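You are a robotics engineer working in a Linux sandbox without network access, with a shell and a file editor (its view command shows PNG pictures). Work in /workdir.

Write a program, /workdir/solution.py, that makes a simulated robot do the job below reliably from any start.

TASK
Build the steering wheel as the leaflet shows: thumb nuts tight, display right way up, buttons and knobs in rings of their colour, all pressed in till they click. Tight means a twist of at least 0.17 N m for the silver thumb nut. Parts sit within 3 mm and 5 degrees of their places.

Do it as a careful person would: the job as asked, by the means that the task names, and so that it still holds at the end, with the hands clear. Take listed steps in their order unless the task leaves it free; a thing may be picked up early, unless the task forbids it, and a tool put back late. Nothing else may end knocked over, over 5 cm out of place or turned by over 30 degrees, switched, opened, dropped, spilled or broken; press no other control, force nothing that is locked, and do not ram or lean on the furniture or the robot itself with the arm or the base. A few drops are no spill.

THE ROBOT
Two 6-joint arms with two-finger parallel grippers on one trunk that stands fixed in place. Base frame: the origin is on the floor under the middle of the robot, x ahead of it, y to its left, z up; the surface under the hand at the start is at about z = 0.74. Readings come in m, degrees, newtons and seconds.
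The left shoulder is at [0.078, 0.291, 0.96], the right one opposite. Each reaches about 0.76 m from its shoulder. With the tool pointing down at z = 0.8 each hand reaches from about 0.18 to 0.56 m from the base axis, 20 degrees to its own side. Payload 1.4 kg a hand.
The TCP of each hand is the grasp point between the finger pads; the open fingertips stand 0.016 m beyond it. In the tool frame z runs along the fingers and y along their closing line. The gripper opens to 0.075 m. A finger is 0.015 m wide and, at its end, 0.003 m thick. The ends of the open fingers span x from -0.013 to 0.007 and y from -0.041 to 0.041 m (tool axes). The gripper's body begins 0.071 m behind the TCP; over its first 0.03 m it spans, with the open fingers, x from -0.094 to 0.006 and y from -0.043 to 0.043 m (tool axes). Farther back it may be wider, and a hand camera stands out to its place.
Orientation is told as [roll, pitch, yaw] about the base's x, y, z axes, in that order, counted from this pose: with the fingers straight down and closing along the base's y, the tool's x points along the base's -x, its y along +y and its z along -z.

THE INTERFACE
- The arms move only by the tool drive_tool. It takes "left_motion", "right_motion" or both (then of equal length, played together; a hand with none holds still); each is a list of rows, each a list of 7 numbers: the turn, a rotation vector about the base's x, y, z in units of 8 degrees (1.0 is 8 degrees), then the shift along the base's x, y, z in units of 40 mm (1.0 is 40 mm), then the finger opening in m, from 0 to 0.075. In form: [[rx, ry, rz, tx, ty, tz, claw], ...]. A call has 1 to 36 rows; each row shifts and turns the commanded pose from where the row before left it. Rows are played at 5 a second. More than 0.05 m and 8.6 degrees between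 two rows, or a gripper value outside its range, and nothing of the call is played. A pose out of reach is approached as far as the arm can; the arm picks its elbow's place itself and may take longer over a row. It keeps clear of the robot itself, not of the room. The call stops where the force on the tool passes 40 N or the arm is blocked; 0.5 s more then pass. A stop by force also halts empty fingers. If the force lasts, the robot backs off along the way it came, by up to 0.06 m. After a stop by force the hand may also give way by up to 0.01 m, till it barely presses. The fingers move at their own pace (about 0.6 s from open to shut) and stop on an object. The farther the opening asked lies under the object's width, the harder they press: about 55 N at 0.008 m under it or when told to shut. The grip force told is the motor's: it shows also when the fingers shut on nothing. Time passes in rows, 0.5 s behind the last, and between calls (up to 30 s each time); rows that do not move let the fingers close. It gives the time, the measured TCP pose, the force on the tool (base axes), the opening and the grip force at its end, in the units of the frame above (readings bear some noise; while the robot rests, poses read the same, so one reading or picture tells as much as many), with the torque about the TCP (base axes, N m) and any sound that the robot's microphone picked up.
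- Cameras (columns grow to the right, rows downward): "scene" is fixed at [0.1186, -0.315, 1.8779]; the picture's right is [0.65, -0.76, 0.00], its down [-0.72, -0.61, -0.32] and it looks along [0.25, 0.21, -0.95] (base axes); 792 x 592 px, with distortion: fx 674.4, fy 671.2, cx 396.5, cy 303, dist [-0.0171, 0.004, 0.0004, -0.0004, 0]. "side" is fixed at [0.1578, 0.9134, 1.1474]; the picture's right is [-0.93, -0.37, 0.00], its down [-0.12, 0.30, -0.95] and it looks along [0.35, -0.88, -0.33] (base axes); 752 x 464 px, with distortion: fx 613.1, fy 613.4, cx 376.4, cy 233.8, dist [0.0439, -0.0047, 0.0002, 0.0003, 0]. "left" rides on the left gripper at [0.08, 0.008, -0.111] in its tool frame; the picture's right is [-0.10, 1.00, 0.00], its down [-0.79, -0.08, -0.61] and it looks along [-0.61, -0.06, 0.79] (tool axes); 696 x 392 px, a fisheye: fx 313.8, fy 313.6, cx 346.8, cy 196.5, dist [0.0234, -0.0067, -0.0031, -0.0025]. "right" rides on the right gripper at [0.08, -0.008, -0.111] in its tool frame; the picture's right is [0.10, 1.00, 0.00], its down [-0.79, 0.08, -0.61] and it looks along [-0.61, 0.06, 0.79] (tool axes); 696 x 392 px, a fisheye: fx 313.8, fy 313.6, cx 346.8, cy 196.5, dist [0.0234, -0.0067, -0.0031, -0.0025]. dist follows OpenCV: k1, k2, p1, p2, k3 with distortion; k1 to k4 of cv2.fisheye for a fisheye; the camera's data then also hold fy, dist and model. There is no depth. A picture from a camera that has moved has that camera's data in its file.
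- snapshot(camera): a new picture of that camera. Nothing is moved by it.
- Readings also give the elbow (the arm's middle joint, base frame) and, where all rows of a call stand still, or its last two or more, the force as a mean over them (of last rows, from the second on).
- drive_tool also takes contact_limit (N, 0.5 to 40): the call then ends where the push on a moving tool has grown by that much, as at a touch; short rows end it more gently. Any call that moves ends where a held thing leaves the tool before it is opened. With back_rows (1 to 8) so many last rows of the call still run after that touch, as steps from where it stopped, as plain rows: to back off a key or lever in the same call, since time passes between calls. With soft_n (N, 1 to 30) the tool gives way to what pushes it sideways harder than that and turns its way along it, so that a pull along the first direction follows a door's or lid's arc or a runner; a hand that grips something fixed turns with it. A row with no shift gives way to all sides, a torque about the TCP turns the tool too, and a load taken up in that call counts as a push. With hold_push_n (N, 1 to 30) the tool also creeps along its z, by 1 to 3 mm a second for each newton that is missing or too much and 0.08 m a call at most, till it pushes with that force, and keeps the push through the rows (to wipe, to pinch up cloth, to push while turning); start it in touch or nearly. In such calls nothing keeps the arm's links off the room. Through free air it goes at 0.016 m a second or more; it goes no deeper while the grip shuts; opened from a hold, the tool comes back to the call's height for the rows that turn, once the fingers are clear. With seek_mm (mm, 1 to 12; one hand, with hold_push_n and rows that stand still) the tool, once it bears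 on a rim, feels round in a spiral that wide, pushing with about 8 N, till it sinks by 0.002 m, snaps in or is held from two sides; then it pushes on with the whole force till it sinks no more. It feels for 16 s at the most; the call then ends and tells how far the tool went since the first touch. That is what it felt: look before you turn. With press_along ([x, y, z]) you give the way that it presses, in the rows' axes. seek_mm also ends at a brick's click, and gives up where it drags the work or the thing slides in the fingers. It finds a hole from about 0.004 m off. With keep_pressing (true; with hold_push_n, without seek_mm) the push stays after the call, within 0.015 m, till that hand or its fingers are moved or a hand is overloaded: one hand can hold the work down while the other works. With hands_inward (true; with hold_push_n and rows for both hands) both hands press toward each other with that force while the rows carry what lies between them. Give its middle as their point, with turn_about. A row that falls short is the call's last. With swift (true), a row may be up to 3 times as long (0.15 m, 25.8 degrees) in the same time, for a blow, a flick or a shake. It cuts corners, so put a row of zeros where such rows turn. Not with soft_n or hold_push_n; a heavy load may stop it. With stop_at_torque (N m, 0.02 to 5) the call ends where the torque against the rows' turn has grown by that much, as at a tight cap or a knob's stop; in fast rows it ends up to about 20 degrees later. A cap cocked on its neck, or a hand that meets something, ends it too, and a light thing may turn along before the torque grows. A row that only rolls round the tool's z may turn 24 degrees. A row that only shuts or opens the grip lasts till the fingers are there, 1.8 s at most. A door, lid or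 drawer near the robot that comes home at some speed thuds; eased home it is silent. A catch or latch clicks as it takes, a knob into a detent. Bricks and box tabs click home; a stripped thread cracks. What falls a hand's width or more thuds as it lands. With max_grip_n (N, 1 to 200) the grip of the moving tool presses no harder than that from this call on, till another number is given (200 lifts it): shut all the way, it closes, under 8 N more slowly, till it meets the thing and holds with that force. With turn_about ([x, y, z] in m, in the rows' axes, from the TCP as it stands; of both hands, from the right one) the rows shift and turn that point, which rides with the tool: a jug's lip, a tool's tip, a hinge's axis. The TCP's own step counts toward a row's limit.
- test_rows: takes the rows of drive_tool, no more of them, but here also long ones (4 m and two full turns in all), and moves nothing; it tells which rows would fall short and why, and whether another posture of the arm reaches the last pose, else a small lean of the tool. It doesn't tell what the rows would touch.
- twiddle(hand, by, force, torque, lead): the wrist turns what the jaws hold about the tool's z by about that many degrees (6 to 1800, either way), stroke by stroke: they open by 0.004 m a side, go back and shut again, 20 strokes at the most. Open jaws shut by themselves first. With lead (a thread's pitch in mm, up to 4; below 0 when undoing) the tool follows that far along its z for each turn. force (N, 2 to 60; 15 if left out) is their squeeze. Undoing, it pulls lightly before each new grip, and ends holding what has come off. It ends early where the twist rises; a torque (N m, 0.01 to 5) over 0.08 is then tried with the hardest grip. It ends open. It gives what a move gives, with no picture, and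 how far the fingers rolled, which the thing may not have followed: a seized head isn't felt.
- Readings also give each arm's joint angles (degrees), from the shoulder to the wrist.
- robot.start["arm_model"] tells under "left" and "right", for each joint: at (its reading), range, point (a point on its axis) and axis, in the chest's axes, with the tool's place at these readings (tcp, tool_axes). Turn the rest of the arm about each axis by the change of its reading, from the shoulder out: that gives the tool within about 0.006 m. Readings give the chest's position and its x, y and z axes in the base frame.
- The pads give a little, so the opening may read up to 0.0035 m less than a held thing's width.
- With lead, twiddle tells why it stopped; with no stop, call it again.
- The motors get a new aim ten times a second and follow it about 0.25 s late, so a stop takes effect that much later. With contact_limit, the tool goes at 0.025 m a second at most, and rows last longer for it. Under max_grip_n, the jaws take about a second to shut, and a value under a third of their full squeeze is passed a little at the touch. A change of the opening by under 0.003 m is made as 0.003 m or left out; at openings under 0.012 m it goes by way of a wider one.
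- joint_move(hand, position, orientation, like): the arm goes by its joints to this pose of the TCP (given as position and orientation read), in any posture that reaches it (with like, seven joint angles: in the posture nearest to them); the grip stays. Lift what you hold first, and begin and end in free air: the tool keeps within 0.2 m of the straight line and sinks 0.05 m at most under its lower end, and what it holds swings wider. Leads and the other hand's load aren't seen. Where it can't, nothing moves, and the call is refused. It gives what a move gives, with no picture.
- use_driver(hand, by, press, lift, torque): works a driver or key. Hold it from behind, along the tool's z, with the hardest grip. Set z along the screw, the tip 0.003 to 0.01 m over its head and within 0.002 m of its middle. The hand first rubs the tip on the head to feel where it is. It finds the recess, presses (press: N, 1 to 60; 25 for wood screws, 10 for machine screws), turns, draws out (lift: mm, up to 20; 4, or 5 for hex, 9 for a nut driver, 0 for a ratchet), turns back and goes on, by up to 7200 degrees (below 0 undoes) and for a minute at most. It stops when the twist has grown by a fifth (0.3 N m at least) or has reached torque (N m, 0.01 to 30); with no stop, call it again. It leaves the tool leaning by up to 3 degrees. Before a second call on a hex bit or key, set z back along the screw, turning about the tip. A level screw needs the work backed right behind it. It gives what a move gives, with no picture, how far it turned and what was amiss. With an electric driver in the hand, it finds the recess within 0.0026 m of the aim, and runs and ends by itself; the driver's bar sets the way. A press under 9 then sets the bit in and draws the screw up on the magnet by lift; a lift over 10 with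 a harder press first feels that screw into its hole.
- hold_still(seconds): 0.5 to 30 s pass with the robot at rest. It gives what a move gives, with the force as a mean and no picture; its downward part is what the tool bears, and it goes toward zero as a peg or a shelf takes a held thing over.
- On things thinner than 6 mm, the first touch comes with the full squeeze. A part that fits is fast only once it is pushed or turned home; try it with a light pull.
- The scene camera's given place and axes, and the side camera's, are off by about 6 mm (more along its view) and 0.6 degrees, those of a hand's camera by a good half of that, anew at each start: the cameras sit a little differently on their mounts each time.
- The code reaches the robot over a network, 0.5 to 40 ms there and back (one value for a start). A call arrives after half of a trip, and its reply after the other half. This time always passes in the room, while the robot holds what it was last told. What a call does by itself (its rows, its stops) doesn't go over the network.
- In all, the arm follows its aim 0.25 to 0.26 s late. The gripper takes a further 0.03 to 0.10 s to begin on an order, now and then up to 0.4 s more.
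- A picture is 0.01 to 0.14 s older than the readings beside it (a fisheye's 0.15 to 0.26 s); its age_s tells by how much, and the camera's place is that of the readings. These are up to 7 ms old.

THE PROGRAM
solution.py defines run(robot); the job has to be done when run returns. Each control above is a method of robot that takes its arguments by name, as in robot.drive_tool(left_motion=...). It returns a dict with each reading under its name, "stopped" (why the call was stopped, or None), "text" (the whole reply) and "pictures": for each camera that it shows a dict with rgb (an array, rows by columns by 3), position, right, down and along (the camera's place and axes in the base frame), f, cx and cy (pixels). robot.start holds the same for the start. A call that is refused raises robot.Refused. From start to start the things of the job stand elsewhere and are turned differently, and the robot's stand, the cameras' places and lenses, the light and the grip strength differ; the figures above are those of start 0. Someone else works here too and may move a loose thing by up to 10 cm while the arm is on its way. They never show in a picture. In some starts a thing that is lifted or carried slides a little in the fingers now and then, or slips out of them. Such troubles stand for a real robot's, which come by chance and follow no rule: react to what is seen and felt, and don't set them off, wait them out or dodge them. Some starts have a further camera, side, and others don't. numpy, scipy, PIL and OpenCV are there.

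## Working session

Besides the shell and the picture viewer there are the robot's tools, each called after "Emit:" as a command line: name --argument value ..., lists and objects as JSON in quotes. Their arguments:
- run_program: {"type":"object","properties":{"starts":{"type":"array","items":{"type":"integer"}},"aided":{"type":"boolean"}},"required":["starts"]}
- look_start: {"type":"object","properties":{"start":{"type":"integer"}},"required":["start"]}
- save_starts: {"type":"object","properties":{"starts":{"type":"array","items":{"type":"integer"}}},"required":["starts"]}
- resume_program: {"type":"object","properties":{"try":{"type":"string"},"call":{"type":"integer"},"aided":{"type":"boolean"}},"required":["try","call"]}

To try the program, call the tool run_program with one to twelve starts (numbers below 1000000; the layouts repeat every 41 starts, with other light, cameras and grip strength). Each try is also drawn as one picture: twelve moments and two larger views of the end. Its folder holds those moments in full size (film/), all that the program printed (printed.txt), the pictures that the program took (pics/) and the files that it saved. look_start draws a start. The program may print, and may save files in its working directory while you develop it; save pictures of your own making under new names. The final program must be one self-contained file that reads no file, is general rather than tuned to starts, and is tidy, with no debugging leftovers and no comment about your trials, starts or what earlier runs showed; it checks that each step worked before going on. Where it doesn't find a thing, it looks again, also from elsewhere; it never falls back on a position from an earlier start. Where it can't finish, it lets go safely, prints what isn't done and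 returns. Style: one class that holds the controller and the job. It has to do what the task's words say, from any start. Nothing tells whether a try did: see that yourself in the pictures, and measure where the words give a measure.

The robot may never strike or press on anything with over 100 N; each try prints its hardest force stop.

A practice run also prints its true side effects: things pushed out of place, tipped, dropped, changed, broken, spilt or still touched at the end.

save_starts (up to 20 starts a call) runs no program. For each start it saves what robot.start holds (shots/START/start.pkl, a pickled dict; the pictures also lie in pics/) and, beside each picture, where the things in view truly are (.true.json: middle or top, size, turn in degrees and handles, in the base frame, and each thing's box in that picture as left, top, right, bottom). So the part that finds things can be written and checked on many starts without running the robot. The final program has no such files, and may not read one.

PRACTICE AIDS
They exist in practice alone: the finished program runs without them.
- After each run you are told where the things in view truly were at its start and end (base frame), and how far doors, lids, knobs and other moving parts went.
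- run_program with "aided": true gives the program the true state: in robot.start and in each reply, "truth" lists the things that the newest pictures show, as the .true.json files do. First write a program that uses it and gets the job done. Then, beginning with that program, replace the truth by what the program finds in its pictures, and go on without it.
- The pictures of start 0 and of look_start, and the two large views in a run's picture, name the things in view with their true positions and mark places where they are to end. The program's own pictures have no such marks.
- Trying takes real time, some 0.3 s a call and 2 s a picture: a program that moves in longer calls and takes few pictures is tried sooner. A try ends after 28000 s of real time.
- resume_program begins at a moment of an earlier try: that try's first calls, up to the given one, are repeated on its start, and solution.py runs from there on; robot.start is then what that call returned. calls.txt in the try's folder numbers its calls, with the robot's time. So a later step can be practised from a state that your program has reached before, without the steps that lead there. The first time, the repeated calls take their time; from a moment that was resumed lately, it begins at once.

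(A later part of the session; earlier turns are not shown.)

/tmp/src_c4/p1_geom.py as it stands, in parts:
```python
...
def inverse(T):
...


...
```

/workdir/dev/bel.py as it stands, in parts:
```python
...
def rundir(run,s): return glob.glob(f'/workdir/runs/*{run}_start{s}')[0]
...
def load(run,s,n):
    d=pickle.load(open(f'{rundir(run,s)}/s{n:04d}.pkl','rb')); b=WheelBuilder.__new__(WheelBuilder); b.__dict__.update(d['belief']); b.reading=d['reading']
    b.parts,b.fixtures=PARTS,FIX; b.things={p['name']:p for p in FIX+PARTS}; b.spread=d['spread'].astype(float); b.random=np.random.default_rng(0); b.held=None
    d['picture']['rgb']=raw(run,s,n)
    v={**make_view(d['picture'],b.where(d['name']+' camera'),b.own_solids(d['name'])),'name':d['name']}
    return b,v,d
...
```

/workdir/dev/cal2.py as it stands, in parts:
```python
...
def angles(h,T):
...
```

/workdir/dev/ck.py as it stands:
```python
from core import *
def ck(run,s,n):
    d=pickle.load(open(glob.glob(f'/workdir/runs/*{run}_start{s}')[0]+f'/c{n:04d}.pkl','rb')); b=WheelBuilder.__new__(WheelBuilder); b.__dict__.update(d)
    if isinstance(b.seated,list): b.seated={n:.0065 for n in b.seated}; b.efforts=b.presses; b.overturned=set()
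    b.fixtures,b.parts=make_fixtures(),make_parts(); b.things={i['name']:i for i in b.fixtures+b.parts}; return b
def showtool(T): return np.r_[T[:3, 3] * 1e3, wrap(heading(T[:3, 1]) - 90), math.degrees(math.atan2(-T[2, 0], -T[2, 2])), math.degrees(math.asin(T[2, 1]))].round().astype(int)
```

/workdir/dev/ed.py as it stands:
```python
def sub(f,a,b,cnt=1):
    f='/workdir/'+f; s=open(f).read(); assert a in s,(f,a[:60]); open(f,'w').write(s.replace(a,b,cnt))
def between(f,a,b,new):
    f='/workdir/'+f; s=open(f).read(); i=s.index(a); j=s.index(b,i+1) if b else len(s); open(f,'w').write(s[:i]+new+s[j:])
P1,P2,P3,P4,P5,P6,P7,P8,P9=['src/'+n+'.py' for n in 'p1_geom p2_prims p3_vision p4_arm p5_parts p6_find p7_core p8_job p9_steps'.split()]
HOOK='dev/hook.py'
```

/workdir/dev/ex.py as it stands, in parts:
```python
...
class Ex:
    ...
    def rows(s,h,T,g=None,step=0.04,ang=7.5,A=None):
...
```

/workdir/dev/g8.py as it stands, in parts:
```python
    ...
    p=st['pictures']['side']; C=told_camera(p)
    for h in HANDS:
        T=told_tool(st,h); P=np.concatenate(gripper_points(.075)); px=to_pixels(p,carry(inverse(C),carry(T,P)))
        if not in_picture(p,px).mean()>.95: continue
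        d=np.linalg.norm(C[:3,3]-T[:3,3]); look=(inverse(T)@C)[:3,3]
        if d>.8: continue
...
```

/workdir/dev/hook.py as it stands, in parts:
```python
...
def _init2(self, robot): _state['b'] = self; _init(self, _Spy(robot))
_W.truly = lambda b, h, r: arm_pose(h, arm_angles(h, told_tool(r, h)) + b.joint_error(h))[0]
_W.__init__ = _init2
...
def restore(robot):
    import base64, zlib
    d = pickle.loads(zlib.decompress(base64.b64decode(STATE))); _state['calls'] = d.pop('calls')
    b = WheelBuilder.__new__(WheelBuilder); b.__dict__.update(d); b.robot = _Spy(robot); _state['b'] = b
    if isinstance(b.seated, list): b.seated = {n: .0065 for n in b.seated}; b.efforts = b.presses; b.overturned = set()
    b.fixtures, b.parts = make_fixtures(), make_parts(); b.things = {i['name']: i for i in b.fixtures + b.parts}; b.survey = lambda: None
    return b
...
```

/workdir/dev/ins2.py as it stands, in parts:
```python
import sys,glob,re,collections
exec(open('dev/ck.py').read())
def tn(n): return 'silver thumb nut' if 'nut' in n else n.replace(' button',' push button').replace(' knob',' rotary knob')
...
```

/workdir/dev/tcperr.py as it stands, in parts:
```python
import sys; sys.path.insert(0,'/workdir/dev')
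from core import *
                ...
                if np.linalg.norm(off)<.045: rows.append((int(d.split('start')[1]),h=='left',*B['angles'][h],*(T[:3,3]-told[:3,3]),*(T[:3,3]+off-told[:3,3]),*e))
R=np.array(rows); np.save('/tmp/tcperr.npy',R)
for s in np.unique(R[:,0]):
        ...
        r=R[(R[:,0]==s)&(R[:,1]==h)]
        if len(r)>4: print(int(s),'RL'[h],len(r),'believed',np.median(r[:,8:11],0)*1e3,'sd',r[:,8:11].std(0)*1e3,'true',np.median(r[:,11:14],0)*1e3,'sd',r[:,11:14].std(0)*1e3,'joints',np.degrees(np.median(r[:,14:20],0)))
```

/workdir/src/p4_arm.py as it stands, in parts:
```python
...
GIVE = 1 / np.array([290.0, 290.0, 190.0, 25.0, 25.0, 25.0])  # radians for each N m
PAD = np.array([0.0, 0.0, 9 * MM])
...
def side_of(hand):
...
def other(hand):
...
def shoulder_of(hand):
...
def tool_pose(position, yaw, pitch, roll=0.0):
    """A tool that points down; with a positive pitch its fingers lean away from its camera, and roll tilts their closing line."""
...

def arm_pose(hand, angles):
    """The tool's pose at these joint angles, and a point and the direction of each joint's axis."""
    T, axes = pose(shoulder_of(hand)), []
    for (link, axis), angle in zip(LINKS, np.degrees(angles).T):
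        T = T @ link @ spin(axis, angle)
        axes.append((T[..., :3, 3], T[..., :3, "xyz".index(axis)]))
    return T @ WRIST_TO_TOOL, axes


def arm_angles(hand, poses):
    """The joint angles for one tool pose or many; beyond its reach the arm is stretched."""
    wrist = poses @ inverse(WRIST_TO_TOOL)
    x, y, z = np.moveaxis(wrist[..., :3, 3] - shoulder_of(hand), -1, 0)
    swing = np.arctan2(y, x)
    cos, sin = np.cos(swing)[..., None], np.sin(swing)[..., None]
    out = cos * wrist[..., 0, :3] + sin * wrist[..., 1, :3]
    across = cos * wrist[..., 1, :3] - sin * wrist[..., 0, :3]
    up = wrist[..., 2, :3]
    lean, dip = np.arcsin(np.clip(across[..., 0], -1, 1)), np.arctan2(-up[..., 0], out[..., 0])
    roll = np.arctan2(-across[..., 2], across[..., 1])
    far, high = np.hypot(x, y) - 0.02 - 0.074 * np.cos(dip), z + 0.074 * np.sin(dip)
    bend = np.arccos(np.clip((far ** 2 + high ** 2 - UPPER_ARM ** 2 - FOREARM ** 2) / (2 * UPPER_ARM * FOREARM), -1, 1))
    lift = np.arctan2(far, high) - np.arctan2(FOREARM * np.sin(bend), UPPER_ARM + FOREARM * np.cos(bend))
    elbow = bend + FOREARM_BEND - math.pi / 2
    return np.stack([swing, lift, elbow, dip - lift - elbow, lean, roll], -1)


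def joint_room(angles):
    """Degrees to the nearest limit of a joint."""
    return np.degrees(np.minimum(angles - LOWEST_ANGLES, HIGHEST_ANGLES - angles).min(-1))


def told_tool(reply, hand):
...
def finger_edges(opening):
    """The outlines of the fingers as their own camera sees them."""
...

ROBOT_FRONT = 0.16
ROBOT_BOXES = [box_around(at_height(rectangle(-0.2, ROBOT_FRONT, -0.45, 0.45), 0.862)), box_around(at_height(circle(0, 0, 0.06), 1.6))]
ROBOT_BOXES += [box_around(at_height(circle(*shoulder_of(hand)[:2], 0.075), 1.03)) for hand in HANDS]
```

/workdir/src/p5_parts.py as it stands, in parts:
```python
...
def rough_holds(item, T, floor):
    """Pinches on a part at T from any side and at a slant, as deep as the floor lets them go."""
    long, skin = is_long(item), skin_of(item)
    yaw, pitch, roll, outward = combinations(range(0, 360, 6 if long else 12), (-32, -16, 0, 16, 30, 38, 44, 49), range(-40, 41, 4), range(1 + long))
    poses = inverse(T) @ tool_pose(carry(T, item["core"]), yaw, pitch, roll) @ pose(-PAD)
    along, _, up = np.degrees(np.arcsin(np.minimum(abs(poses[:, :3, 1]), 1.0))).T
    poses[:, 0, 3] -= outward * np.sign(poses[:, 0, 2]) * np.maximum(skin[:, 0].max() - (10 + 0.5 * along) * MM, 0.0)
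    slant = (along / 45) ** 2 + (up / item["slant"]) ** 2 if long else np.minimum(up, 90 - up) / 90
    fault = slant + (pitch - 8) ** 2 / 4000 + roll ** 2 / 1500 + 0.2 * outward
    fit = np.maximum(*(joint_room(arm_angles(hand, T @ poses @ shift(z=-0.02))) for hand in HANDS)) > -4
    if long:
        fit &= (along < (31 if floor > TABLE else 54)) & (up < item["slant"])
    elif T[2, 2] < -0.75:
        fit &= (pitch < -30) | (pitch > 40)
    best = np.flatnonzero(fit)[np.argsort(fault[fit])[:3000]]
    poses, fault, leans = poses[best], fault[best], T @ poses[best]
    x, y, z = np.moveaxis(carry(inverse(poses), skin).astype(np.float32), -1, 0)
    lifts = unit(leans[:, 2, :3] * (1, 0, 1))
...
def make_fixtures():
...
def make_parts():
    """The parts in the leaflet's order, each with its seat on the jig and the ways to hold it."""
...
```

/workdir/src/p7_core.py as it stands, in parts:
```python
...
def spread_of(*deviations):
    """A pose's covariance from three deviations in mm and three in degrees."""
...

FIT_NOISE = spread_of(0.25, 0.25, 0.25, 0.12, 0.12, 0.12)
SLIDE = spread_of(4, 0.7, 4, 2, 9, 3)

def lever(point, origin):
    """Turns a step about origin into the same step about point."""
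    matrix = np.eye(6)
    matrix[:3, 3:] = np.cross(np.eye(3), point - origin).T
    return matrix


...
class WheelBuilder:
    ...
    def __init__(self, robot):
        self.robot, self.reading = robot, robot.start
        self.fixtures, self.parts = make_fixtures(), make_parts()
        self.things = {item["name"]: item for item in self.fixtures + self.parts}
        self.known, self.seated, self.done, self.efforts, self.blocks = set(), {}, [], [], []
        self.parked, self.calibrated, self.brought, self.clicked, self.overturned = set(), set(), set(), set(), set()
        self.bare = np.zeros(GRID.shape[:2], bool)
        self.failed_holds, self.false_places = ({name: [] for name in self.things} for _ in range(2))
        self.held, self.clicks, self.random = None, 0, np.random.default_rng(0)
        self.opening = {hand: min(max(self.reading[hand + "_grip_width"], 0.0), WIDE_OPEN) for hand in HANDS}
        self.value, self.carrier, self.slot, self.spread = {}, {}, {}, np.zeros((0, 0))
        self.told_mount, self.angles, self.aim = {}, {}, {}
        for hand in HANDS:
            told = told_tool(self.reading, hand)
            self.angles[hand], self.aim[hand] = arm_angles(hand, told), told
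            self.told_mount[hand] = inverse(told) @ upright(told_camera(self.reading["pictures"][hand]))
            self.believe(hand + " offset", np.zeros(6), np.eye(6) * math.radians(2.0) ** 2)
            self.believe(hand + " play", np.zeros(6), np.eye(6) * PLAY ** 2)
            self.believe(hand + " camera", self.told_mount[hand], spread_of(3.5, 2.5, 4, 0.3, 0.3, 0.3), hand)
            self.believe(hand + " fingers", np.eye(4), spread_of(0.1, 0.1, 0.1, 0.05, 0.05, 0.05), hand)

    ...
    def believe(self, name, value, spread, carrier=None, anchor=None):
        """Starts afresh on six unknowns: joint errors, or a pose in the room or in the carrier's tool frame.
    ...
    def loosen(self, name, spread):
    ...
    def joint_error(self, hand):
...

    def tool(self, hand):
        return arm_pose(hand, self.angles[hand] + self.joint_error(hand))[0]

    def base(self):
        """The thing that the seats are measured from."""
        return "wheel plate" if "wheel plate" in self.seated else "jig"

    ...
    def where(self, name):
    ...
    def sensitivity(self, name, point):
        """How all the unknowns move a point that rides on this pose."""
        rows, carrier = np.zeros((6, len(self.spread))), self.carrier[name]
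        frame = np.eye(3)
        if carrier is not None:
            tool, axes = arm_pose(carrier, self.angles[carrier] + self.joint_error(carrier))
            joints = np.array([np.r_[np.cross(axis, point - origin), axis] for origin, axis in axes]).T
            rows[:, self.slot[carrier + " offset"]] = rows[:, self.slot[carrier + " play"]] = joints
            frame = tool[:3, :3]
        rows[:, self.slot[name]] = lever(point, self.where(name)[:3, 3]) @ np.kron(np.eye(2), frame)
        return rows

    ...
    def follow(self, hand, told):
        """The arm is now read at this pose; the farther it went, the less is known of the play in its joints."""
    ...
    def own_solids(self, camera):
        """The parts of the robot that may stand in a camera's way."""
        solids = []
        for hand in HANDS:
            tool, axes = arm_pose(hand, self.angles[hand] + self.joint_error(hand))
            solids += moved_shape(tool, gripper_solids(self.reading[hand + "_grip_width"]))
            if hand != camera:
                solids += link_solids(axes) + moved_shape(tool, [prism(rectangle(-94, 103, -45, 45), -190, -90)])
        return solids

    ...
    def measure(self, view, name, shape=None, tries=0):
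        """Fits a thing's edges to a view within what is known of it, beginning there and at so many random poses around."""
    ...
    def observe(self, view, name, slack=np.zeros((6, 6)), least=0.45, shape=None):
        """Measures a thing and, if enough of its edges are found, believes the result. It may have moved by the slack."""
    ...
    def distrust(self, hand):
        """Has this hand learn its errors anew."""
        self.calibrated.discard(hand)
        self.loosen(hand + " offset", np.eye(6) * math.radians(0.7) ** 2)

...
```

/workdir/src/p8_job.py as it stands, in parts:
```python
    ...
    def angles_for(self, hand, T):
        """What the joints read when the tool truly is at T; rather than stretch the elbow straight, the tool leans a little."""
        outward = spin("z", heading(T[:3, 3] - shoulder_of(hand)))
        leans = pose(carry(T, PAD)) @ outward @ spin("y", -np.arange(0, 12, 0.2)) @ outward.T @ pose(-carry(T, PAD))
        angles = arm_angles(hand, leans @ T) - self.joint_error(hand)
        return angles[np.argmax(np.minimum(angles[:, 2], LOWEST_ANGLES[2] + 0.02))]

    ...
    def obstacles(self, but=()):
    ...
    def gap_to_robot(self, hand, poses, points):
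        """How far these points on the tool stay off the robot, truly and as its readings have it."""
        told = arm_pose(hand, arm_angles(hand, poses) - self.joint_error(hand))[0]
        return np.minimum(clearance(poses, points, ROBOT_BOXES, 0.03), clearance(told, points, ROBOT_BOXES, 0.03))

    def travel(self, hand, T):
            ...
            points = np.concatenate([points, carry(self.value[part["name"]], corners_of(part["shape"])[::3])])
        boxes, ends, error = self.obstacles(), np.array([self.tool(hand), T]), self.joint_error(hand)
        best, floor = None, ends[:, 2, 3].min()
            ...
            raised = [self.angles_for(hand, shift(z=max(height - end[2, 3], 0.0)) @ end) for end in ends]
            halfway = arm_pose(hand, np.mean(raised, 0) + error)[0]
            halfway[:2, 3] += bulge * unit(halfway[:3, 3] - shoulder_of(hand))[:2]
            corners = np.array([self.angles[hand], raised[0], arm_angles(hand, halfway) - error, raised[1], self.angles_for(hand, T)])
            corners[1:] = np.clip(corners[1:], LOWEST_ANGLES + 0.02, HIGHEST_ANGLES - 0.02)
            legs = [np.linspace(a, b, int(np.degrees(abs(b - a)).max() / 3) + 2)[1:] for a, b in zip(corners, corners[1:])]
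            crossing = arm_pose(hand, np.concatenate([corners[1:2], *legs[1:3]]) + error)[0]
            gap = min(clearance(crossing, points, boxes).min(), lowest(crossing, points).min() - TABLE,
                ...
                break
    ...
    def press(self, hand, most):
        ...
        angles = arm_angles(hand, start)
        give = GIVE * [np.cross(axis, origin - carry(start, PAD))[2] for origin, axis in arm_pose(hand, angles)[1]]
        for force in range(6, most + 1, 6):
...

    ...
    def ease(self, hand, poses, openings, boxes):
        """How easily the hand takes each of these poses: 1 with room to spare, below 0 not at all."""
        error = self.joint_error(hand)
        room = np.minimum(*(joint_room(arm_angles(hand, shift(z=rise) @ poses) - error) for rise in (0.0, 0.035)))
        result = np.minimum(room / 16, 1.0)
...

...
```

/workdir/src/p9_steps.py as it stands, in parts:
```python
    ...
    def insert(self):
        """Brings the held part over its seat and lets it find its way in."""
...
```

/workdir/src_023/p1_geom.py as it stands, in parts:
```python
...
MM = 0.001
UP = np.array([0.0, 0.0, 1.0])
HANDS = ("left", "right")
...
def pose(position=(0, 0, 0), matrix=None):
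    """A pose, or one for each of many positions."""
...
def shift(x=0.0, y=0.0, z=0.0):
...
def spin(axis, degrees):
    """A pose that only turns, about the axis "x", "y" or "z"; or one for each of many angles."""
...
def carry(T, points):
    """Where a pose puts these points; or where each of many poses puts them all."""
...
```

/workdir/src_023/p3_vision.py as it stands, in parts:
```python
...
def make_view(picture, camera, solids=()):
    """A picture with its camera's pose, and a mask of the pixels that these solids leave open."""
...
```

```bash
cd /workdir && cat > dev/tcpfit.py <<'E'
import sys; sys.path.insert(0,'/workdir/dev')
from core import *
from scipy.optimize import least_squares
np.set_printoptions(precision=1,suppress=True,linewidth=200)
R=np.load('/tmp/tcperr.npy'); E=[]
for s in np.unique(R[:,0]):
    for k,h in enumerate(('right','left')):
        r=R[(R[:,0]==s)&(R[:,1]==k)]
        if len(r)<14: continue
        A=r[:,2:8]; told=arm_pose(h,A)[0]; bel=arm_pose(h,A+r[:,14:20])[0]
        def res(x):
            T=arm_pose(h,A+x[:6])[0]; rot=Rotation.from_matrix(T[:,:3,:3]@bel[:,:3,:3].swapaxes(1,2)).as_rotvec()-x[6]*UP
            return np.r_[((T[:,:3,3]-told[:,:3,3]-r[:,11:14])/.002).ravel(),(rot/math.radians(.6)).ravel(),x/math.radians(3)]
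        f=least_squares(res,np.zeros(7),loss='soft_l1'); e=f.x[:6]; E.append((h,e)); n=3*len(r)
        print(int(s),h[0],len(r),'fit',np.degrees(e),'believed',np.degrees(np.median(r[:,14:20],0)),'res mm',np.median(abs(f.fun[:n]).reshape(-1,3),0)*2,'rot',np.median(abs(f.fun[n:2*n]).reshape(-1,3),0)*.6)
e=np.array([x for _,x in E]); print('mean',np.degrees(e.mean(0)),'sd',np.degrees(e.std(0))); print(np.corrcoef(e.T).round(1))
for rad in (.25,.32,.4,.47):
    for z in (.78,.88,.99):
        print(rad,z,end=' ')
        for pitch in (-15,0,15,30):
            out=[]
            for h,x in E:
                T=tool_pose(shoulder_of(h)*(1,1,0)+(rad,0,z),0,pitch); a=arm_angles(h,T); out.append(arm_pose(h,a+x)[0][:3,3]-arm_pose(h,a)[0][:3,3])
            print('| p%d'%pitch,np.sqrt(np.mean(np.square(out),0))*1e3,end=' ')
        print()
E
python dev/tcpfit.py
```

```text
43 r 45 fit [ 0.5 -0.6  1.3 -1.4 -1.4 -0.5] believed [ 0.3 -0.4  0.7 -1.1 -1.4 -0.5] res mm [1.1 1.6 1. ] rot [0.1 0.1 0.1]
43 l 32 fit [ 0.6 -0.8  2.  -1.2 -1.2 -1.7] believed [ 0.8 -0.2  0.6 -0.4 -1.2 -1.7] res mm [1.4 1.3 1.9] rot [0.1 0.1 0.1]
44 r 78 fit [-1.6  4.  -5.9  7.3  1.4 -0.1] believed [-1.4  0.6 -0.2  5.2  1.4 -0.1] res mm [3.  3.4 1.6] rot [0.1 0.2 0.2]
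50 r 62 fit [-0.5  1.4 -1.9  2.3  0.6 -2.4] believed [-0.2  0.   0.6  1.3  0.6 -2.5] res mm [1.8 1.4 0.9] rot [0.2 0.2 0.1]
50 l 15 fit [-0.2  1.8 -2.9  2.9  1.   1.1] believed [-0.4  0.   0.3  1.7  1.   1.2] res mm [1.3 2.3 0.9] rot [0.1 0.1 0.1]
65 r 57 fit [ 0.5 -0.1  0.2 -0.2 -1.3 -0.3] believed [ 1.  -0.6  0.8 -0.4 -1.3 -0.3] res mm [0.4 0.7 0.6] rot [0.1 0.1 0.1]
65 l 24 fit [ 1.   1.1 -1.6  3.2  0.2 -2.1] believed [ 0.9  0.2  0.4  2.5  0.2 -1.5] res mm [1.8 2.  1.3] rot [0.1 0.1 0.2]
67 r 42 fit [-0.   1.8 -2.5  3.3 -1.6  1.4] believed [-0.3 -0.2  1.1  1.8 -1.5  1.2] res mm [2.6 1.1 1.3] rot [0.1 0.1 0.1]
67 l 47 fit [-0.3  0.4 -0.4  0.7  1.4 -2.3] believed [-1.2 -0.2  0.4  0.5  1.4 -2.2] res mm [1.  1.3 0.7] rot [0.1 0.1 0.1]
68 r 23 fit [ 1.5 -2.9  4.8 -5.1 -2.1 -0.3] believed [ 1.3 -0.9  1.  -3.5 -2.1 -0.2] res mm [2.2 1.3 1.3] rot [0.1 0.2 0.1]
68 l 58 fit [ 0.6 -0.9  2.  -1.5 -1.5 -1.9] believed [ 0.6  0.3 -0.1 -0.8 -1.4 -2. ] res mm [1.6 1.3 0.9] rot [0.1 0.1 0.2]
80 r 110 fit [ 0.3 -1.3  2.5 -2.6 -0.4 -1.2] believed [ 1.8 -0.3  0.5 -1.8 -0.4 -1.3] res mm [1.8 1.9 0.9] rot [0.1 0.1 0.1]
80 l 14 fit [ 1.   3.4 -4.8  6.  -1.   1.8] believed [ 2.3  1.  -0.6  4.  -1.2  2.1] res mm [1.2 2.2 1.1] rot [0.1 0.1 0.3]
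81 r 101 fit [-0.4  4.3 -6.7  7.7 -1.1 -1.3] believed [-2.3  1.5 -1.6  5.8 -1.2 -1.3] res mm [5.2 2.1 1.2] rot [0.2 0.4 0.1]
mean [ 0.2  0.8 -1.   1.5 -0.5 -0.7] sd [0.8 2.  3.3 3.7 1.1 1.3]
[[ 1.  -0.6  0.6 -0.6 -0.7  0.1]
 [-0.6  1.  -1.   1.   0.4  0.3]
 [ 0.6 -1.   1.  -1.  -0.4 -0.3]
 [-0.6  1.  -1.   1.   0.4  0.3]
 [-0.7  0.4 -0.4  0.4  1.  -0.2]
 [ 0.1  0.3 -0.3  0.3 -0.2  1. ]]
0.25 0.78 | p-15 [3.1 2.9 3.3] | p0 [3.5 2.9 2.2] | p15 [3.9 2.9 1.2] | p30 [4.6 2.9 2. ] 
0.25 0.88 | p-15 [2.6 2.9 6.1] | p0 [2.7 2.9 5.6] | p15 [2.7 2.9 5.1] | p30 [2.7 2.9 4.7] 
0.25 0.99 | p-15 [2.2 2.9 7.4] | p0 [2.7 2.9 6.8] | p15 [3.  2.8 6.3] | p30 [3.1 2.8 5.8] 
0.32 0.78 | p-15 [2.9 3.2 2.4] | p0 [3.  3.2 1.2] | p15 [3.4 3.3 1.5] | p30 [4.2 3.3 3.7] 
0.32 0.88 | p-15 [2.7 3.2 4.2] | p0 [2.7 3.2 3.5] | p15 [2.7 3.2 2.7] | p30 [3.  3.3 2.2] 
0.32 0.99 | p-15 [3.8 3.2 4.6] | p0 [3.4 3.2 4.2] | p15 [3.  3.2 3.7] | p30 [2.5 3.2 3.5] 
0.4 0.78 | p-15 [5.8 3.9 1.5] | p0 [3.9 3.9 1.2] | p15 [3.1 3.9 2.8] | p30 [3.4 3.9 5.1] 
0.4 0.88 | p-15 [6.6 3.9 1.9] | p0 [4.1 3.9 1.5] | p15 [3.  3.9 1.5] | p30 [2.8 3.9 2.5] 
0.4 0.99 | p-15 [8.7 3.6 1.3] | p0 [6.6 3.9 1.2] | p15 [4.1 3.9 1.6] | p30 [2.6 3.9 2.1] 
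0.47 0.78 | p-15 [10.6  4.1  1.2] | p0 [7.6 4.6 2.1] | p15 [4.3 4.6 3.9] | p30 [3.  4.6 6.2] 
0.47 0.88 | p-15 [9.7 4.  1.2] | p0 [10.5  4.5  2.5] | p15 [4.7 4.6 2.8] | p30 [2.8 4.6 4.2] 
0.47 0.99 | p-15 [8.9 3.7 1.3] | p0 [9.6 4.1 2.1] | p15 [7.7 4.6 3.8] | p30 [3.5 4.6 3.7] 
```

```bash
cd /workdir && python - <<'E'
import sys; sys.path.insert(0,'dev')
from ed import *
sub(P7,'''def lever(point, origin):''','''def offset_spread(hand):
    """The covariance of an arm's joint errors: they turn the tool by some degrees but hardly shift it amid the bench."""
    tool, axes = arm_pose(hand, arm_angles(hand, tool_pose(shoulder_of(hand) + (0.36, 0, -0.13), 0, 5)))
    shifts = np.array([np.cross(axis, tool[:3, 3] - origin) for origin, axis in axes]).T / (np.array([[3.5], [4.5], [2.5]]) * MM)
    return inverse(np.diag(np.radians([2, 5, 5, 5, 2, 2]) ** -2) + shifts.T @ shifts)


def lever(point, origin):''')
sub(P7,'np.zeros(6), np.eye(6) * math.radians(2.0) ** 2)','np.zeros(6), offset_spread(hand))')
sub(P7,'self.loosen(hand + " offset", np.eye(6) * math.radians(0.7) ** 2)','self.loosen(hand + " offset", 0.15 * offset_spread(hand))')
E
cat > dev/recal.py <<'E'
import sys,re; sys.path.insert(0,'/workdir/dev')
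from bel import *
np.set_printoptions(precision=1,suppress=True,linewidth=200)
R=np.load('/tmp/tcperr.npy')
print(np.degrees(np.sqrt(np.diag(offset_spread('left')))))
for s in sys.argv[1:]:
    ns=[(int(m[1]),m[2]) for l in open(rundir('023',s)+'/log.txt') if (m:=re.match(r'\[(\d+)\]\s+see . (\w+) fingers',l))]
    h=ns[0][1]; ns=[n for n,g in ns if g==h][:6]; r=R[(R[:,0]==int(s))&(R[:,1]==(h=='left'))]; line=f'{s} {h[0]}'
    for new in (0,1):
        b,v,d=load('023',s,ns[0]); b.seated={}
        if new: sl=b.slot[h+' offset']; b.spread[sl,sl]=offset_spread(h)
        m=[]
        for n in ns:
            c,v,d=load('023',s,n); b.reading=c.reading; b.follow(h,arm_pose(h,c.angles[h])[0]); b.angles[other(h)]=c.angles[other(h)]
            v={**make_view(d['picture'],b.where(h+' camera'),b.own_solids(h)),'name':h}
            b.observe(v,h+' fingers',least=.3,shape=finger_edges(b.reading[h+'_grip_width'])); m.append(int(b.observe(v,'jig')))
        e=b.value[h+' offset']; line+=f" | {sum(m)} {np.degrees(e)}"
        if len(r)>4:
            T=arm_pose(h,r[:,2:8]+e)[0]; err=(T[:,:3,3]-arm_pose(h,r[:,2:8])[0][:,:3,3]-r[:,11:14])*1e3; line+=f" err {np.median(err,0)} sd {1.5*np.median(abs(err-np.median(err,0)),0)}"
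    print(line,flush=True)
E
(python dev/recal.py 41 42 43 44 49 50 > /tmp/r0.txt 2>&1 &); python dev/recal.py 54 65 67 68 80 81 > /tmp/r1.txt 2>&1; sleep 8; cat /tmp/r0.txt /tmp/r1.txt
```

```text
[1.  2.1 3.1 3.4 1.8 2. ]
41 l | 6 [ 0.8 -0.   0.5 -0.9  0.8 -1.7] | 6 [ 0.5 -0.2  0.6 -0.8  0.8 -1.7]
42 l | 4 [-0.5 -0.3  0.8 -8.  -1.2 -2.5] | 4 [  0.3  -4.4   7.8 -10.7  -1.8  -2.1]
43 r | 6 [ 0.4 -0.1  0.7 -1.8 -1.7 -0.6] err [ 3.8 -0.3 -0.5] sd [1.4 2.4 1.4] | 6 [ 0.5 -0.4  1.  -1.8 -1.7 -0.5] err [2.6 0.4 0.3] sd [1.3 2.4 1.3]
44 r | 6 [-2.2 -0.1  1.   3.8  1.4 -0.6] err [-17.4  -9.1  -0. ] sd [2.8 2.3 2.1] | 6 [-1.6  1.2 -1.3  4.4  1.4 -0.1] err [-10.7  -2.5   0.7] sd [1.4 3.8 2.2]
49 l | 6 [ 0.3  0.1  0.4 -0.3  0.8  2. ] | 6 [ 0.1  0.1  0.3 -0.2  0.7  2. ]
50 r | 6 [-0.2 -0.1  0.9  0.7  0.3 -2.5] err [-6.8 -0.6 -0.6] sd [1.3 1.5 1.4] | 6 [-0.1  0.1  0.4  0.8  0.3 -2.5] err [-5.   1.   0.4] sd [1.4 1.5 1.4]
[1.  2.1 3.1 3.4 1.8 2. ]
54 r | 6 [ 1.4 -1.4  1.5 -4.8 -1.2 -0.6] err [14.   9.6  1.4] sd [0.2 0.8 0.5] | 6 [ 1.2 -1.9  2.5 -4.9 -1.3 -0.6] err [11.2  7.5  0.9] sd [0.6 0.8 0.4]
65 l | 6 [-0.1 -0.   0.6  2.3  0.3 -2. ] err [-10.3  -5.   -1.1] sd [1.9 4.4 1.8] | 5 [-0.1  0.7 -0.8  2.6  0.3 -2. ] err [-7.1 -6.6 -0.2] sd [2.7 3.4 1.9]
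67 r | 6 [ 0.4  0.1  1.1  1.1 -1.9  1. ] err [-7.9 -0.5 -0.9] sd [2.6 1.8 1.2] | 6 [ 0.5  0.6 -0.1  1.4 -1.9  0.9] err [-5.   2.   1.6] sd [1.6 1.9 1.3]
68 l | 6 [ 0.6  0.1  0.4 -1.2 -1.5 -1.8] err [ 5.1 -2.3 -0.7] sd [1.3 1.5 1.2] | 6 [ 0.7 -0.1  0.5 -1.2 -1.5 -1.8] err [ 5.  -1.5 -0.2] sd [1.3 1.4 1.2]
80 r | 6 [ 0.2 -0.6  1.3 -2.8 -0.7 -1.1] err [6.2 0.1 0.3] sd [1.6 2.2 1.2] | 6 [ 0.3 -1.   1.8 -2.9 -0.7 -1. ] err [4.5 0.6 1. ] sd [1.6 2.4 1.2]
81 r | 6 [ 0.2  0.5  0.6  4.  -1.3 -1.2] err [-17.8  -1.5  -0.2] sd [2.4 2.8 1.6] | 6 [ 0.4  1.2 -1.1  4.3 -1.3 -1.1] err [-13.    2.3   2.4] sd [1.7 2.9 1.5]
```

```bash
cd /workdir && cat > dev/tcpfit2.py <<'E'
import sys; sys.path.insert(0,'/workdir/dev')
from core import *
from scipy.optimize import least_squares
np.set_printoptions(precision=1,suppress=True,linewidth=200)
R=np.load('/tmp/tcperr.npy')
for s in np.unique(R[:,0]):
    for k,h in enumerate(('right','left')):
        r=R[(R[:,0]==s)&(R[:,1]==k)]
        if len(r)<40: continue
        A=r[:,2:8]; told=arm_pose(h,A)[0]; bel=arm_pose(h,A+r[:,14:20])[0]; line=f'{int(s)} {h[0]} {len(r)}'
        for free in (1e-5,.02):
            def res(x):
                T=arm_pose(h,A+x[:6])[0]; rot=Rotation.from_matrix(T[:,:3,:3]@bel[:,:3,:3].swapaxes(1,2)).as_rotvec()-x[6]*UP
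                return np.r_[((T[:,:3,3]+T[:,:3,:3]@x[10:13]+x[7:10]-told[:,:3,3]-r[:,11:14])/.001).ravel(),(rot/math.radians(.6)).ravel(),x[:7]/math.radians(5),x[7:10]/free,x[10:13]/.001]
            f=least_squares(res,np.zeros(13),loss='soft_l1',x_scale='jac'); n=3*len(r)
            line+=f" | {np.degrees(f.x[:6])} t{f.x[7:10]*1e3 if free>.001 else ''} k{f.x[10:13]*1e3} res {np.median(abs(f.fun[:n]).reshape(-1,3),0)} cost {f.cost:.0f}"
        print(line)
E
python dev/tcpfit2.py
```

```text
43 r 45 | [ 0.5  0.   1.  -1.9 -1.3 -0.6] t k[-0.3 -0.1 -4.3] res [0.8 1.2 1. ] cost 115 | [ 0.5  0.1  0.8 -1.8 -1.4 -0.6] t[-0.8  0.6 -0.1] k[-0.2 -0.1 -4.1] res [0.8 1.1 1. ] cost 114
44 r 78 | [-1.5  3.7 -5.2  6.8  1.5 -0.1] t k[-2.7 -2.8 -0.6] res [2.  3.4 1.3] cost 632 | [-0.8 -0.6  0.6  5.6  1.3  0. ] t[23.7  1.  -5.5] k[-0.  -0.5 -1.2] res [0.6 1.1 0.7] cost 205
50 r 62 | [-0.6  1.4 -1.7  1.9  0.7 -2.5] t k[-0.1  0.6 -0.5] res [1.4 1.4 1. ] cost 227 | [-0.2 -0.2  0.7  1.3  0.7 -2.6] t[ 9.1 -0.6 -2.1] k[ 0.3  0.5 -2. ] res [0.8 0.9 1. ] cost 118
65 r 57 | [ 0.5 -0.1  0.2 -0.2 -1.2 -0.4] t k[-0.3 -0.2 -0.3] res [0.5 0.7 0.6] cost 89 | [ 0.5 -0.2  0.4 -0.2 -1.2 -0.5] t[ 0.7 -0.4  0.2] k[-0.3 -0.1 -0.3] res [0.6 0.6 0.6] cost 88
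67 r 42 | [-0.   1.7 -1.8  2.8 -1.6  1.4] t k[-3.   0.2 -0.8] res [1.3 1.7 1.1] cost 188 | [ 0.8  0.1  1.4  1.3 -1.5  1.3] t[14.6 -4.4  1.4] k[-0.1  2.6 -1.9] res [0.7 1.  1.1] cost 91
67 l 47 | [-0.4  0.7 -0.5  0.4  1.4 -2.3] t k[-0.2  0.3 -2.7] res [0.7 0.9 0.9] cost 99 | [-0.6  0.7  0.   0.   1.3 -2.2] t[2.7 1.4 1.6] k[-0.3  0.5 -3.3] res [0.8 1.  0.9] cost 85
68 l 58 | [ 0.6 -0.5  1.7 -1.6 -1.5 -1.9] t k[ 0.6 -0.2 -2.3] res [1.1 1.2 0.9] cost 162 | [ 0.3  0.1  0.4 -1.2 -1.6 -1.9] t[-2.5  5.5 -0.8] k[-0.3 -0.7 -2.3] res [0.8 1.  0.7] cost 111
80 r 110 | [ 0.3 -0.6  1.8 -2.6 -0.3 -1.4] t k[-0.1  0.7 -4.1] res [1.3 1.  1.1] cost 322 | [ 0.2  0.3 -0.  -1.9 -0.4 -1.2] t[-5.9 -0.   0. ] k[ 0.2 -0.1 -2.9] res [0.7 0.8 0.9] cost 238
81 r 101 | [-0.4  3.7 -6.1  7.4 -1.2 -1.3] t k[-1.3 -0.6  3.3] res [3.7 1.6 1.3] cost 795 | [ 0.4  0.4 -0.2  5.5 -1.1 -1.3] t[19.5 -0.2 -4.4] k[-0.6 -0.  -1.1] res [1.2 1.6 1. ] cost 286
```

```bash
cd /workdir && cat > dev/tcpfit3.py <<'E'
import sys; sys.path.insert(0,'/workdir/dev')
from core import *
from scipy.optimize import least_squares
np.set_printoptions(precision=1,suppress=True,linewidth=200)
R=np.load('/tmp/tcperr.npy'); tot={}
for s in np.unique(R[:,0]):
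    for k,h in enumerate(('right','left')):
        r=R[(R[:,0]==s)&(R[:,1]==k)]
        if len(r)<14: continue
        A=r[:,2:8]; told=arm_pose(h,A)[0]; bel=arm_pose(h,A+r[:,14:20])[0]; line=f'{int(s)} {h[0]} {len(r)}'
        for mode in ('base','swing'):
            def res(x):
                T=arm_pose(h,A+x[:6])[0]; rot=Rotation.from_matrix(T[:,:3,:3]@bel[:,:3,:3].swapaxes(1,2)).as_rotvec()-x[6]*UP
                t=x[7:10] if mode=='base' else spin('z',np.degrees(A[:,0]))[:,:3,:3]@x[7:10]
                return np.r_[((T[:,:3,3]+T[:,:3,:3]@x[10:13]+t-told[:,:3,3]-r[:,11:14])/.001).ravel(),(rot/math.radians(.6)).ravel(),x[:7]/np.radians([.3,.3,.3,5,5,5,5]),x[7:10]/.02,x[10:13]/.001]
            f=least_squares(res,np.zeros(13),loss='soft_l1',x_scale='jac'); n=3*len(r); tot[mode]=tot.get(mode,0)+f.cost
            e=f.x[:6]; line+=f" | {mode} cost {f.cost:.0f}"
            if mode=='base':
                line+=f" {np.degrees(e)} t{f.x[7:10]*1e3} left"
                for P in (tool_pose((.3,.14*side_of(h),.99),0,0),tool_pose(shoulder_of(h)+(.33,0,-.13),0,0)):
                    a=arm_angles(h,P); line+=f" {(arm_pose(h,a+e)[0][:3,3]-P[:3,3]+f.x[7:10])*1e3}"
        print(line)
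print(tot)
E
python dev/tcpfit3.py
```

```text
43 r 45 | base cost 117 [ 0.4  0.2  0.6 -1.6 -1.3 -0.6] t[-1.4  1.  -0.3] left [ 3.3  1.  -4.7] [ 1.2 -1.1 -4.1] | swing cost 110
43 l 32 | base cost 139 [ 0.2  0.2  1.1 -1.3 -1.2 -1.8] t[ 1.4  2.4 -4.3] left [ 1.2 -1.6 -9.7] [-0.6 -1.2 -9.7] | swing cost 130
44 r 78 | base cost 209 [-0.8 -0.5  0.5  5.6  1.3  0. ] t[23.5  0.8 -5.3] left [  1.5 -11.3   0.9] [-1.5  0.5  1.6] | swing cost 541
50 r 62 | base cost 119 [-0.2 -0.1  0.6  1.3  0.7 -2.6] t[ 8.9 -0.8 -1.9] left [ 1.3 -5.6 -2.6] [-0.4 -1.7 -2.3] | swing cost 195
50 l 15 | base cost 20 [-0.6 -0.5 -0.1  2.6  1.   1.2] t[10.8  0.3 -7. ] left [ 1.1  6.6 -2.6] [ 1.6  0.6 -1.7] | swing cost 46
65 r 57 | base cost 89 [ 0.5 -0.1  0.3 -0.2 -1.2 -0.5] t[ 0.5 -0.3  0.3] left [ 0.3 -1.7 -1. ] [-0.5 -1.1 -0.3] | swing cost 87
65 l 24 | base cost 56 [ 0.  -0.1 -0.5  3.5  0.1 -1.7] t[ 8.9  3.8 -6. ] left [-2.   8.8 -1.5] [-2.4  2.7 -1.3] | swing cost 69
67 r 42 | base cost 96 [ 0.8  0.1  1.3  1.4 -1.5  1.3] t[14.  -4.2  1.2] left [ 4.6 -9.2 -3.4] [ 0.  -3.2 -2. ] | swing cost 157
67 l 47 | base cost 87 [-0.6  0.5  0.1  0.1  1.3 -2.2] t[2.8 1.2 0.7] left [ 2.5  0.6 -2.5] [ 0.6 -0.1 -2.4] | swing cost 90
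68 r 23 | base cost 42 [ 0.5 -0.1  0.8 -4.2 -2.1 -0.3] t[-13.8   2.    4. ] left [ 0.1  6.  -1.9] [-1.2 -1.  -0.9] | swing cost 73
68 l 58 | base cost 112 [ 0.2  0.1  0.3 -1.1 -1.6 -1.9] t[-2.6  5.6 -1. ] left [-1.1 -0.4 -2.9] [-0.3  1.  -3.5] | swing cost 123
80 r 110 | base cost 239 [ 0.2  0.2 -0.  -1.9 -0.4 -1.2] t[-5.8  0.  -0.3] left [ 1.4  3.  -2.8] [ 1.8 -0.9 -3. ] | swing cost 274
80 l 14 | base cost 58 [-0.1  0.  -0.1  4.5 -1.   1.9] t[19.   4.  -8.2] left [ 1.3 11.4 -4. ] [ 0.7  1.8 -4.1] | swing cost 70
81 r 101 | base cost 287 [ 0.4  0.3 -0.1  5.5 -1.1 -1.3] t[19.7  0.  -4.7] left [  0.9 -13.1  -1. ] [-2.9 -2.1 -0.4] | swing cost 552
{'base': np.float64(1671.3103800869178), 'swing': np.float64(2516.321489275069)}
```

```bash
cd /workdir && python - <<'E'
import sys; sys.path.insert(0,'dev')
from ed import *
between(P7,'def offset_spread(hand):','def lever(point, origin):','')
sub(P4,'''def arm_pose(hand, angles):
    """The tool's pose at these joint angles, and a point and the direction of each joint's axis."""
    T, axes = pose(shoulder_of(hand)), []''','''def arm_pose(hand, angles, stand=0.0):
    """The tool's pose at these joint angles, and a point and the direction of each joint's axis; stand shifts the whole arm."""
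    T, axes = pose(shoulder_of(hand) + stand), []''')
sub(P4,'def arm_angles(hand, poses):','def arm_angles(hand, poses, stand=0.0):')
sub(P4,'wrist[..., :3, 3] - shoulder_of(hand), -1, 0)','wrist[..., :3, 3] - shoulder_of(hand) - stand, -1, 0)')
sub(P4,'''def joint_room(angles):''','''def joint_effects(axes, point):
    """How each joint moves and turns a point that rides on the tool."""
    return np.array([np.r_[np.cross(axis, point - origin), axis] for origin, axis in axes]).T


def joint_room(angles):''')
sub(P4,'''ROBOT_FRONT = 0.16
''','''MIDDLE_ANGLES = arm_angles("left", tool_pose(shoulder_of("left") + (0.33, 0, -0.13), 0, 0))
ROBOT_FRONT = 0.16
''')
sub(P7,'''            self.believe(hand + " offset", np.zeros(6), offset_spread(hand))
''','''            self.believe(hand + " offset", np.zeros(6), OFFSETS)
            self.believe(hand + " stand", np.r_[-1.5 * MM * UP, 0, 0, 0], STAND)
''')
sub(P7,'''FIT_NOISE = ''','''OFFSETS, STAND = np.diag(np.radians([0.7, 0.7, 0.9, 4, 1.7, 2]) ** 2), spread_of(2.5, 2.5, 2.5, 0, 0, 0)
FIT_NOISE = ''')
sub(P7,'''        self.loosen(hand + " offset", 0.15 * offset_spread(hand))
''','''        self.loosen(hand + " offset", 0.2 * OFFSETS)
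        self.loosen(hand + " stand", STAND)
''')
between(P7,'    def tool(self, hand):','    def base(self):','''    def stand(self, hand):
        """How far an arm is shifted: its joints' offsets turn the tool, but leave it in place amid its reach."""
        read, true = arm_pose(hand, MIDDLE_ANGLES + np.outer((0, 1), self.value[hand + " offset"]))[0][:, :3, 3]
        return self.value[hand + " stand"][:3] + read - true

    def true_arm(self, hand, angles):
        return arm_pose(hand, angles + self.joint_error(hand), self.stand(hand))

    def read_angles(self, hand, poses):
        """What the joints read when the tool truly is at these poses."""
        return arm_angles(hand, poses, self.stand(hand)) - self.joint_error(hand)

    def tool(self, hand):
        return self.true_arm(hand, self.angles[hand])[0]

''')
between(P7,'            tool, axes = arm_pose(carrier, self.angles','            frame = tool[:3, :3]','''            tool, axes = self.true_arm(carrier, self.angles[carrier])
            middle, middle_axes = self.true_arm(carrier, MIDDLE_ANGLES)
            rows[:, self.slot[carrier + " offset"]] = rows[:, self.slot[carrier + " play"]] = joint_effects(axes, point)
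            rows[:3, self.slot[carrier + " offset"]] -= joint_effects(middle_axes, middle[:3, 3])[:3]
            rows[:3, self.slot[carrier + " stand"]] = np.eye(3, 6)
''')
sub(P7,'tool, axes = arm_pose(hand, self.angles[hand] + self.joint_error(hand))','tool, axes = self.true_arm(hand, self.angles[hand])')
sub(P8,'''"""What the joints read when the tool truly is at T; rather than stretch the elbow straight, the tool leans a little."""''','''"""The joint readings for a true pose; rather than stretch the elbow straight, the tool leans a little."""''')
sub(P8,'angles = arm_angles(hand, leans @ T) - self.joint_error(hand)','angles = self.read_angles(hand, leans @ T)')
sub(P8,'told = arm_pose(hand, arm_angles(hand, poses) - self.joint_error(hand))[0]','told = arm_pose(hand, self.read_angles(hand, poses))[0]')
sub(P8,'boxes, ends, error = self.obstacles(), np.array([self.tool(hand), T]), self.joint_error(hand)','boxes, ends = self.obstacles(), np.array([self.tool(hand), T])')
sub(P8,'halfway = arm_pose(hand, np.mean(raised, 0) + error)[0]','halfway = self.true_arm(hand, np.mean(raised, 0))[0]')
sub(P8,'arm_angles(hand, halfway) - error,','self.read_angles(hand, halfway),')
sub(P8,'crossing = arm_pose(hand, np.concatenate([corners[1:2], *legs[1:3]]) + error)[0]','crossing = self.true_arm(hand, np.concatenate([corners[1:2], *legs[1:3]]))[0]')
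sub(P8,'''        error = self.joint_error(hand)
        room = np.minimum(*(joint_room(arm_angles(hand, shift(z=rise) @ poses) - error) for rise in (0.0, 0.035)))''','''        room = np.minimum(*(joint_room(self.read_angles(hand, shift(z=rise) @ poses)) for rise in (0.0, 0.035)))''')
sub(P8,'''give = GIVE * [np.cross(axis, origin - carry(start, PAD))[2] for origin, axis in arm_pose(hand, angles)[1]]''','''give = -GIVE * joint_effects(arm_pose(hand, angles)[1], carry(start, PAD))[2]''')
sub(P5,'T @ poses @ shift(z=-0.02))) for hand in HANDS)) > -4','T @ poses @ shift(z=-0.035))) for hand in HANDS)) > -4')
sub(HOOK,"arm_pose(h, arm_angles(h, told_tool(r, h)) + b.joint_error(h))[0]","b.true_arm(h, arm_angles(h, told_tool(r, h)))[0]")
sub(HOOK,"    b.fixtures, b.parts = make_fixtures(), make_parts(); b.things","""    for h in HANDS:
        if h + ' stand' not in b.value:
            b.believe(h + ' stand', np.zeros(6), STAND); b.value[h + ' stand'] = np.r_[-b.stand(h), 0, 0, 0]
    b.fixtures, b.parts = make_fixtures(), make_parts(); b.things""")
up='''for h in HANDS:
        if h+' stand' not in b.value: b.slot=dict(b.slot); b.believe(h+' stand',np.zeros(6),STAND); b.value[h+' stand']=np.r_[-b.stand(h),0,0,0]
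    '''
sub('dev/bel.py',"d['picture']['rgb']=raw",up+"d['picture']['rgb']=raw")
sub('dev/ck.py',"b.fixtures,b.parts=",up+"b.fixtures,b.parts=")
E
grep -n "joint_error" src/*.py | cut -c1-150
cat > dev/recal.py <<'E'
import sys,re; sys.path.insert(0,'/workdir/dev')
from bel import *
np.set_printoptions(precision=1,suppress=True,linewidth=200)
R=np.load('/tmp/tcperr.npy')
for s in sys.argv[1:]:
    alln=[(int(m[1]),m[2]) for l in open(rundir('023',s)+'/log.txt') if (m:=re.match(r'\[(\d+)\]\s+see . (\w+) fingers',l))]
    b,v,d=load('023',s,alln[0][0]); b.seated={}
    for h in HANDS:
        b.believe(h+' offset',np.zeros(6),OFFSETS); b.believe(h+' stand',np.r_[0,0,-.0015,0,0,0],STAND)
    for h in (alln[0][1],other(alln[0][1])):
        ns=[n for n,g in alln if g==h][:6]; r=R[(R[:,0]==int(s))&(R[:,1]==(h=='left'))]; m=[]
        if not ns or 'wheel plate' in load('023',s,ns[0])[0].seated: continue
        for n in ns:
            c,v,d=load('023',s,n); b.reading=c.reading; b.follow(h,arm_pose(h,c.angles[h])[0]); b.angles[other(h)]=c.angles[other(h)]; b.seated={k:0 for k in c.seated}
            v={**make_view(d['picture'],b.where(h+' camera'),b.own_solids(h)),'name':h}
            b.observe(v,h+' fingers',least=.3,shape=finger_edges(b.reading[h+'_grip_width'])); f=b.measure(v,'jig'); m.append((int(b.observe(v,'jig')),round(np.linalg.norm(f['step'][:3])*1e3)))
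        e=b.value[h+' offset']; line=f"{s} {h[0]} ok{sum(a for a,_ in m)} steps {[x for _,x in m]} {np.degrees(e)} stand {b.value[h+' stand'][:3]*1e3}"
        if len(r)>4:
            T=arm_pose(h,r[:,2:8]+e,b.stand(h))[0]; err=(T[:,:3,3]-arm_pose(h,r[:,2:8])[0][:,:3,3]-r[:,11:14])*1e3; line+=f" err {np.median(err,0)} sd {1.5*np.median(abs(err-np.median(err,0)),0)}"
        print(line,flush=True)
E
(python dev/recal.py 41 42 43 44 49 50 > /tmp/r0.txt 2>&1 &); python dev/recal.py 54 65 67 68 80 81 > /tmp/r1.txt 2>&1; sleep 10; cat /tmp/r0.txt /tmp/r1.txt
```

```text
src/p7_core.py:91:    def joint_error(self, hand):
src/p7_core.py:100:        return arm_pose(hand, angles + self.joint_error(hand), self.stand(hand))
src/p7_core.py:104:        return arm_angles(hand, poses, self.stand(hand)) - self.joint_error(hand)
41 l ok6 steps [16, 3, 3, 4, 2, 4] [ 0.4 -0.4  0.7 -0.6  0.8 -1.8] stand [ 1.6  1.3 -2.2]
41 r ok6 steps [6, 4, 9, 2, 3, 1] [0.1 0.1 0.6 0.6 1.  1.4] stand [ 2.6  0.5 -2. ] err [ 1.6  2.1 -0.9] sd [0.4 0.7 0.7]
42 l ok6 steps [7, 6, 6, 5, 3, 4] [ 0.3  0.3  0.2 -8.4 -1.  -2.7] stand [-0.1  2.6 -3. ]
42 r ok6 steps [7, 1, 3, 2, 3, 5] [-0.5 -0.1  0.3 -0.8  0.6 -0.6] stand [ 1.8 -1.2 -1. ]
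43 r ok6 steps [13, 2, 3, 3, 1, 2] [ 0.2  0.1  0.7 -1.9 -1.6 -0.6] stand [ 1.4 -0.5 -2.2] err [ 2.8  1.2 -0.4] sd [1.8 2.3 1.4]
43 l ok6 steps [9, 7, 6, 3, 1, 4] [ 0.1  0.4  0.9 -1.5 -0.8 -1.7] stand [ 0.8  2.  -1.9] err [ 3.2  0.2 -0.1] sd [2.4 1.6 2.8]
44 r ok6 steps [29, 1, 4, 4, 3, 2] [-0.1 -0.5  1.   4.7  1.4 -0.1] stand [ 0.4 -3.6  0.6] err [ 0.4 -2.1 -1.1] sd [1.2 1.7 1.4]
49 l ok6 steps [10, 4, 5, 6, 3, 4] [ 0.1  0.1  0.6 -0.3  0.7  2. ] stand [ 0.5  1.3 -1.8]
49 r ok6 steps [3, 2, 3, 3, 1, 3] [-0.2 -0.   0.8  0.3  0.2 -3.7] stand [ 0.8 -0.8 -0.8]
50 r ok6 steps [11, 8, 4, 4, 2, 1] [-0.1  0.2  0.9  0.6  0.3 -2.5] stand [-0.1 -0.  -1.1] err [ 0.9  2.1 -0.6] sd [1.4 1.5 1.3]
50 l ok6 steps [18, 2, 4, 3, 1, 1] [-0.5  0.3  0.7  1.1  1.2  1.1] stand [-0.5  2.2 -0.2] err [-1.4  1.5 -1.1] sd [0.9 1.1 1.1]
54 r ok6 steps [4, 8, 5, 4, 2, 2] [ 0.1 -0.1  0.5 -5.2 -1.3 -0.8] stand [-1.3  2.2 -0.8] err [ 0.6  5.3 -1.3] sd [0.4 0.9 0.2]
54 l ok6 steps [12, 6, 4, 2, 3, 5] [-0.1  0.1  0.6 -0.4 -1.9 -2. ] stand [ 0.1  2.5 -3.1]
65 l ok5 steps [24, 8, 1, 10, 3, 3] [-0.6  0.2 -0.1  2.5  0.3 -2. ] stand [-2.8  1.1 -0.3] err [-4.1 -4.8 -0.9] sd [2.1 4.5 1.4]
65 r ok6 steps [7, 2, 2, 8, 1, 2] [ 0.5 -0.   0.7 -0.9 -1.6 -0.1] stand [-1.8 -1.4 -0.5] err [-1.2  0.2 -0.4] sd [1.1 1.2 0.8]
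67 r ok6 steps [22, 5, 3, 7, 3, 4] [ 0.4  0.2  0.7  1.2 -1.9  1. ] stand [-2.2  0.2 -1.8] err [0.8 2.4 0.7] sd [2.4 1.6 1.1]
67 l ok6 steps [11, 4, 1, 3, 2, 2] [-0.5 -0.3  0.6 -0.   1.4 -2.1] stand [-0.6  1.7 -1.2] err [0.9 0.7 1.1] sd [1.7 1.9 1.3]
68 l ok6 steps [7, 3, 2, 2, 5, 3] [ 0.3 -0.2  0.4 -0.9 -1.5 -1.8] stand [ 1.6  0.  -2.7] err [ 3.  -0.7 -0.7] sd [0.9 1.6 1.2]
80 r ok6 steps [13, 3, 5, 4, 2, 0] [ 0.2  0.1  0.7 -3.  -0.6 -1.2] stand [ 0.2 -1.6 -2.2] err [ 0.2  1.  -0.2] sd [1.5 2.1 1. ]
80 l ok6 steps [12, 4, 4, 3, 2, 5] [-0.1 -0.1  0.5  3.8 -0.8  2. ] stand [-0.6  1.4 -2.6] err [ 3.  -0.6  1.1] sd [1.3 1.7 1.7]
81 r ok6 steps [13, 7, 2, 3, 2, 2] [ 0.4 -0.2  0.8  4.5 -1.3 -1.2] stand [-1.6  0.5 -0.5] err [2.5 2.5 0.7] sd [1.8 2.5 1.7]
81 l ok6 steps [20, 5, 2, 2, 2, 2] [-0.2 -0.   1.  -3.9 -0.2 -0.9] stand [-0.5  2.2 -1.5] err [ 1.4 -2.6 -1.2] sd [2.  1.3 1.3]
```

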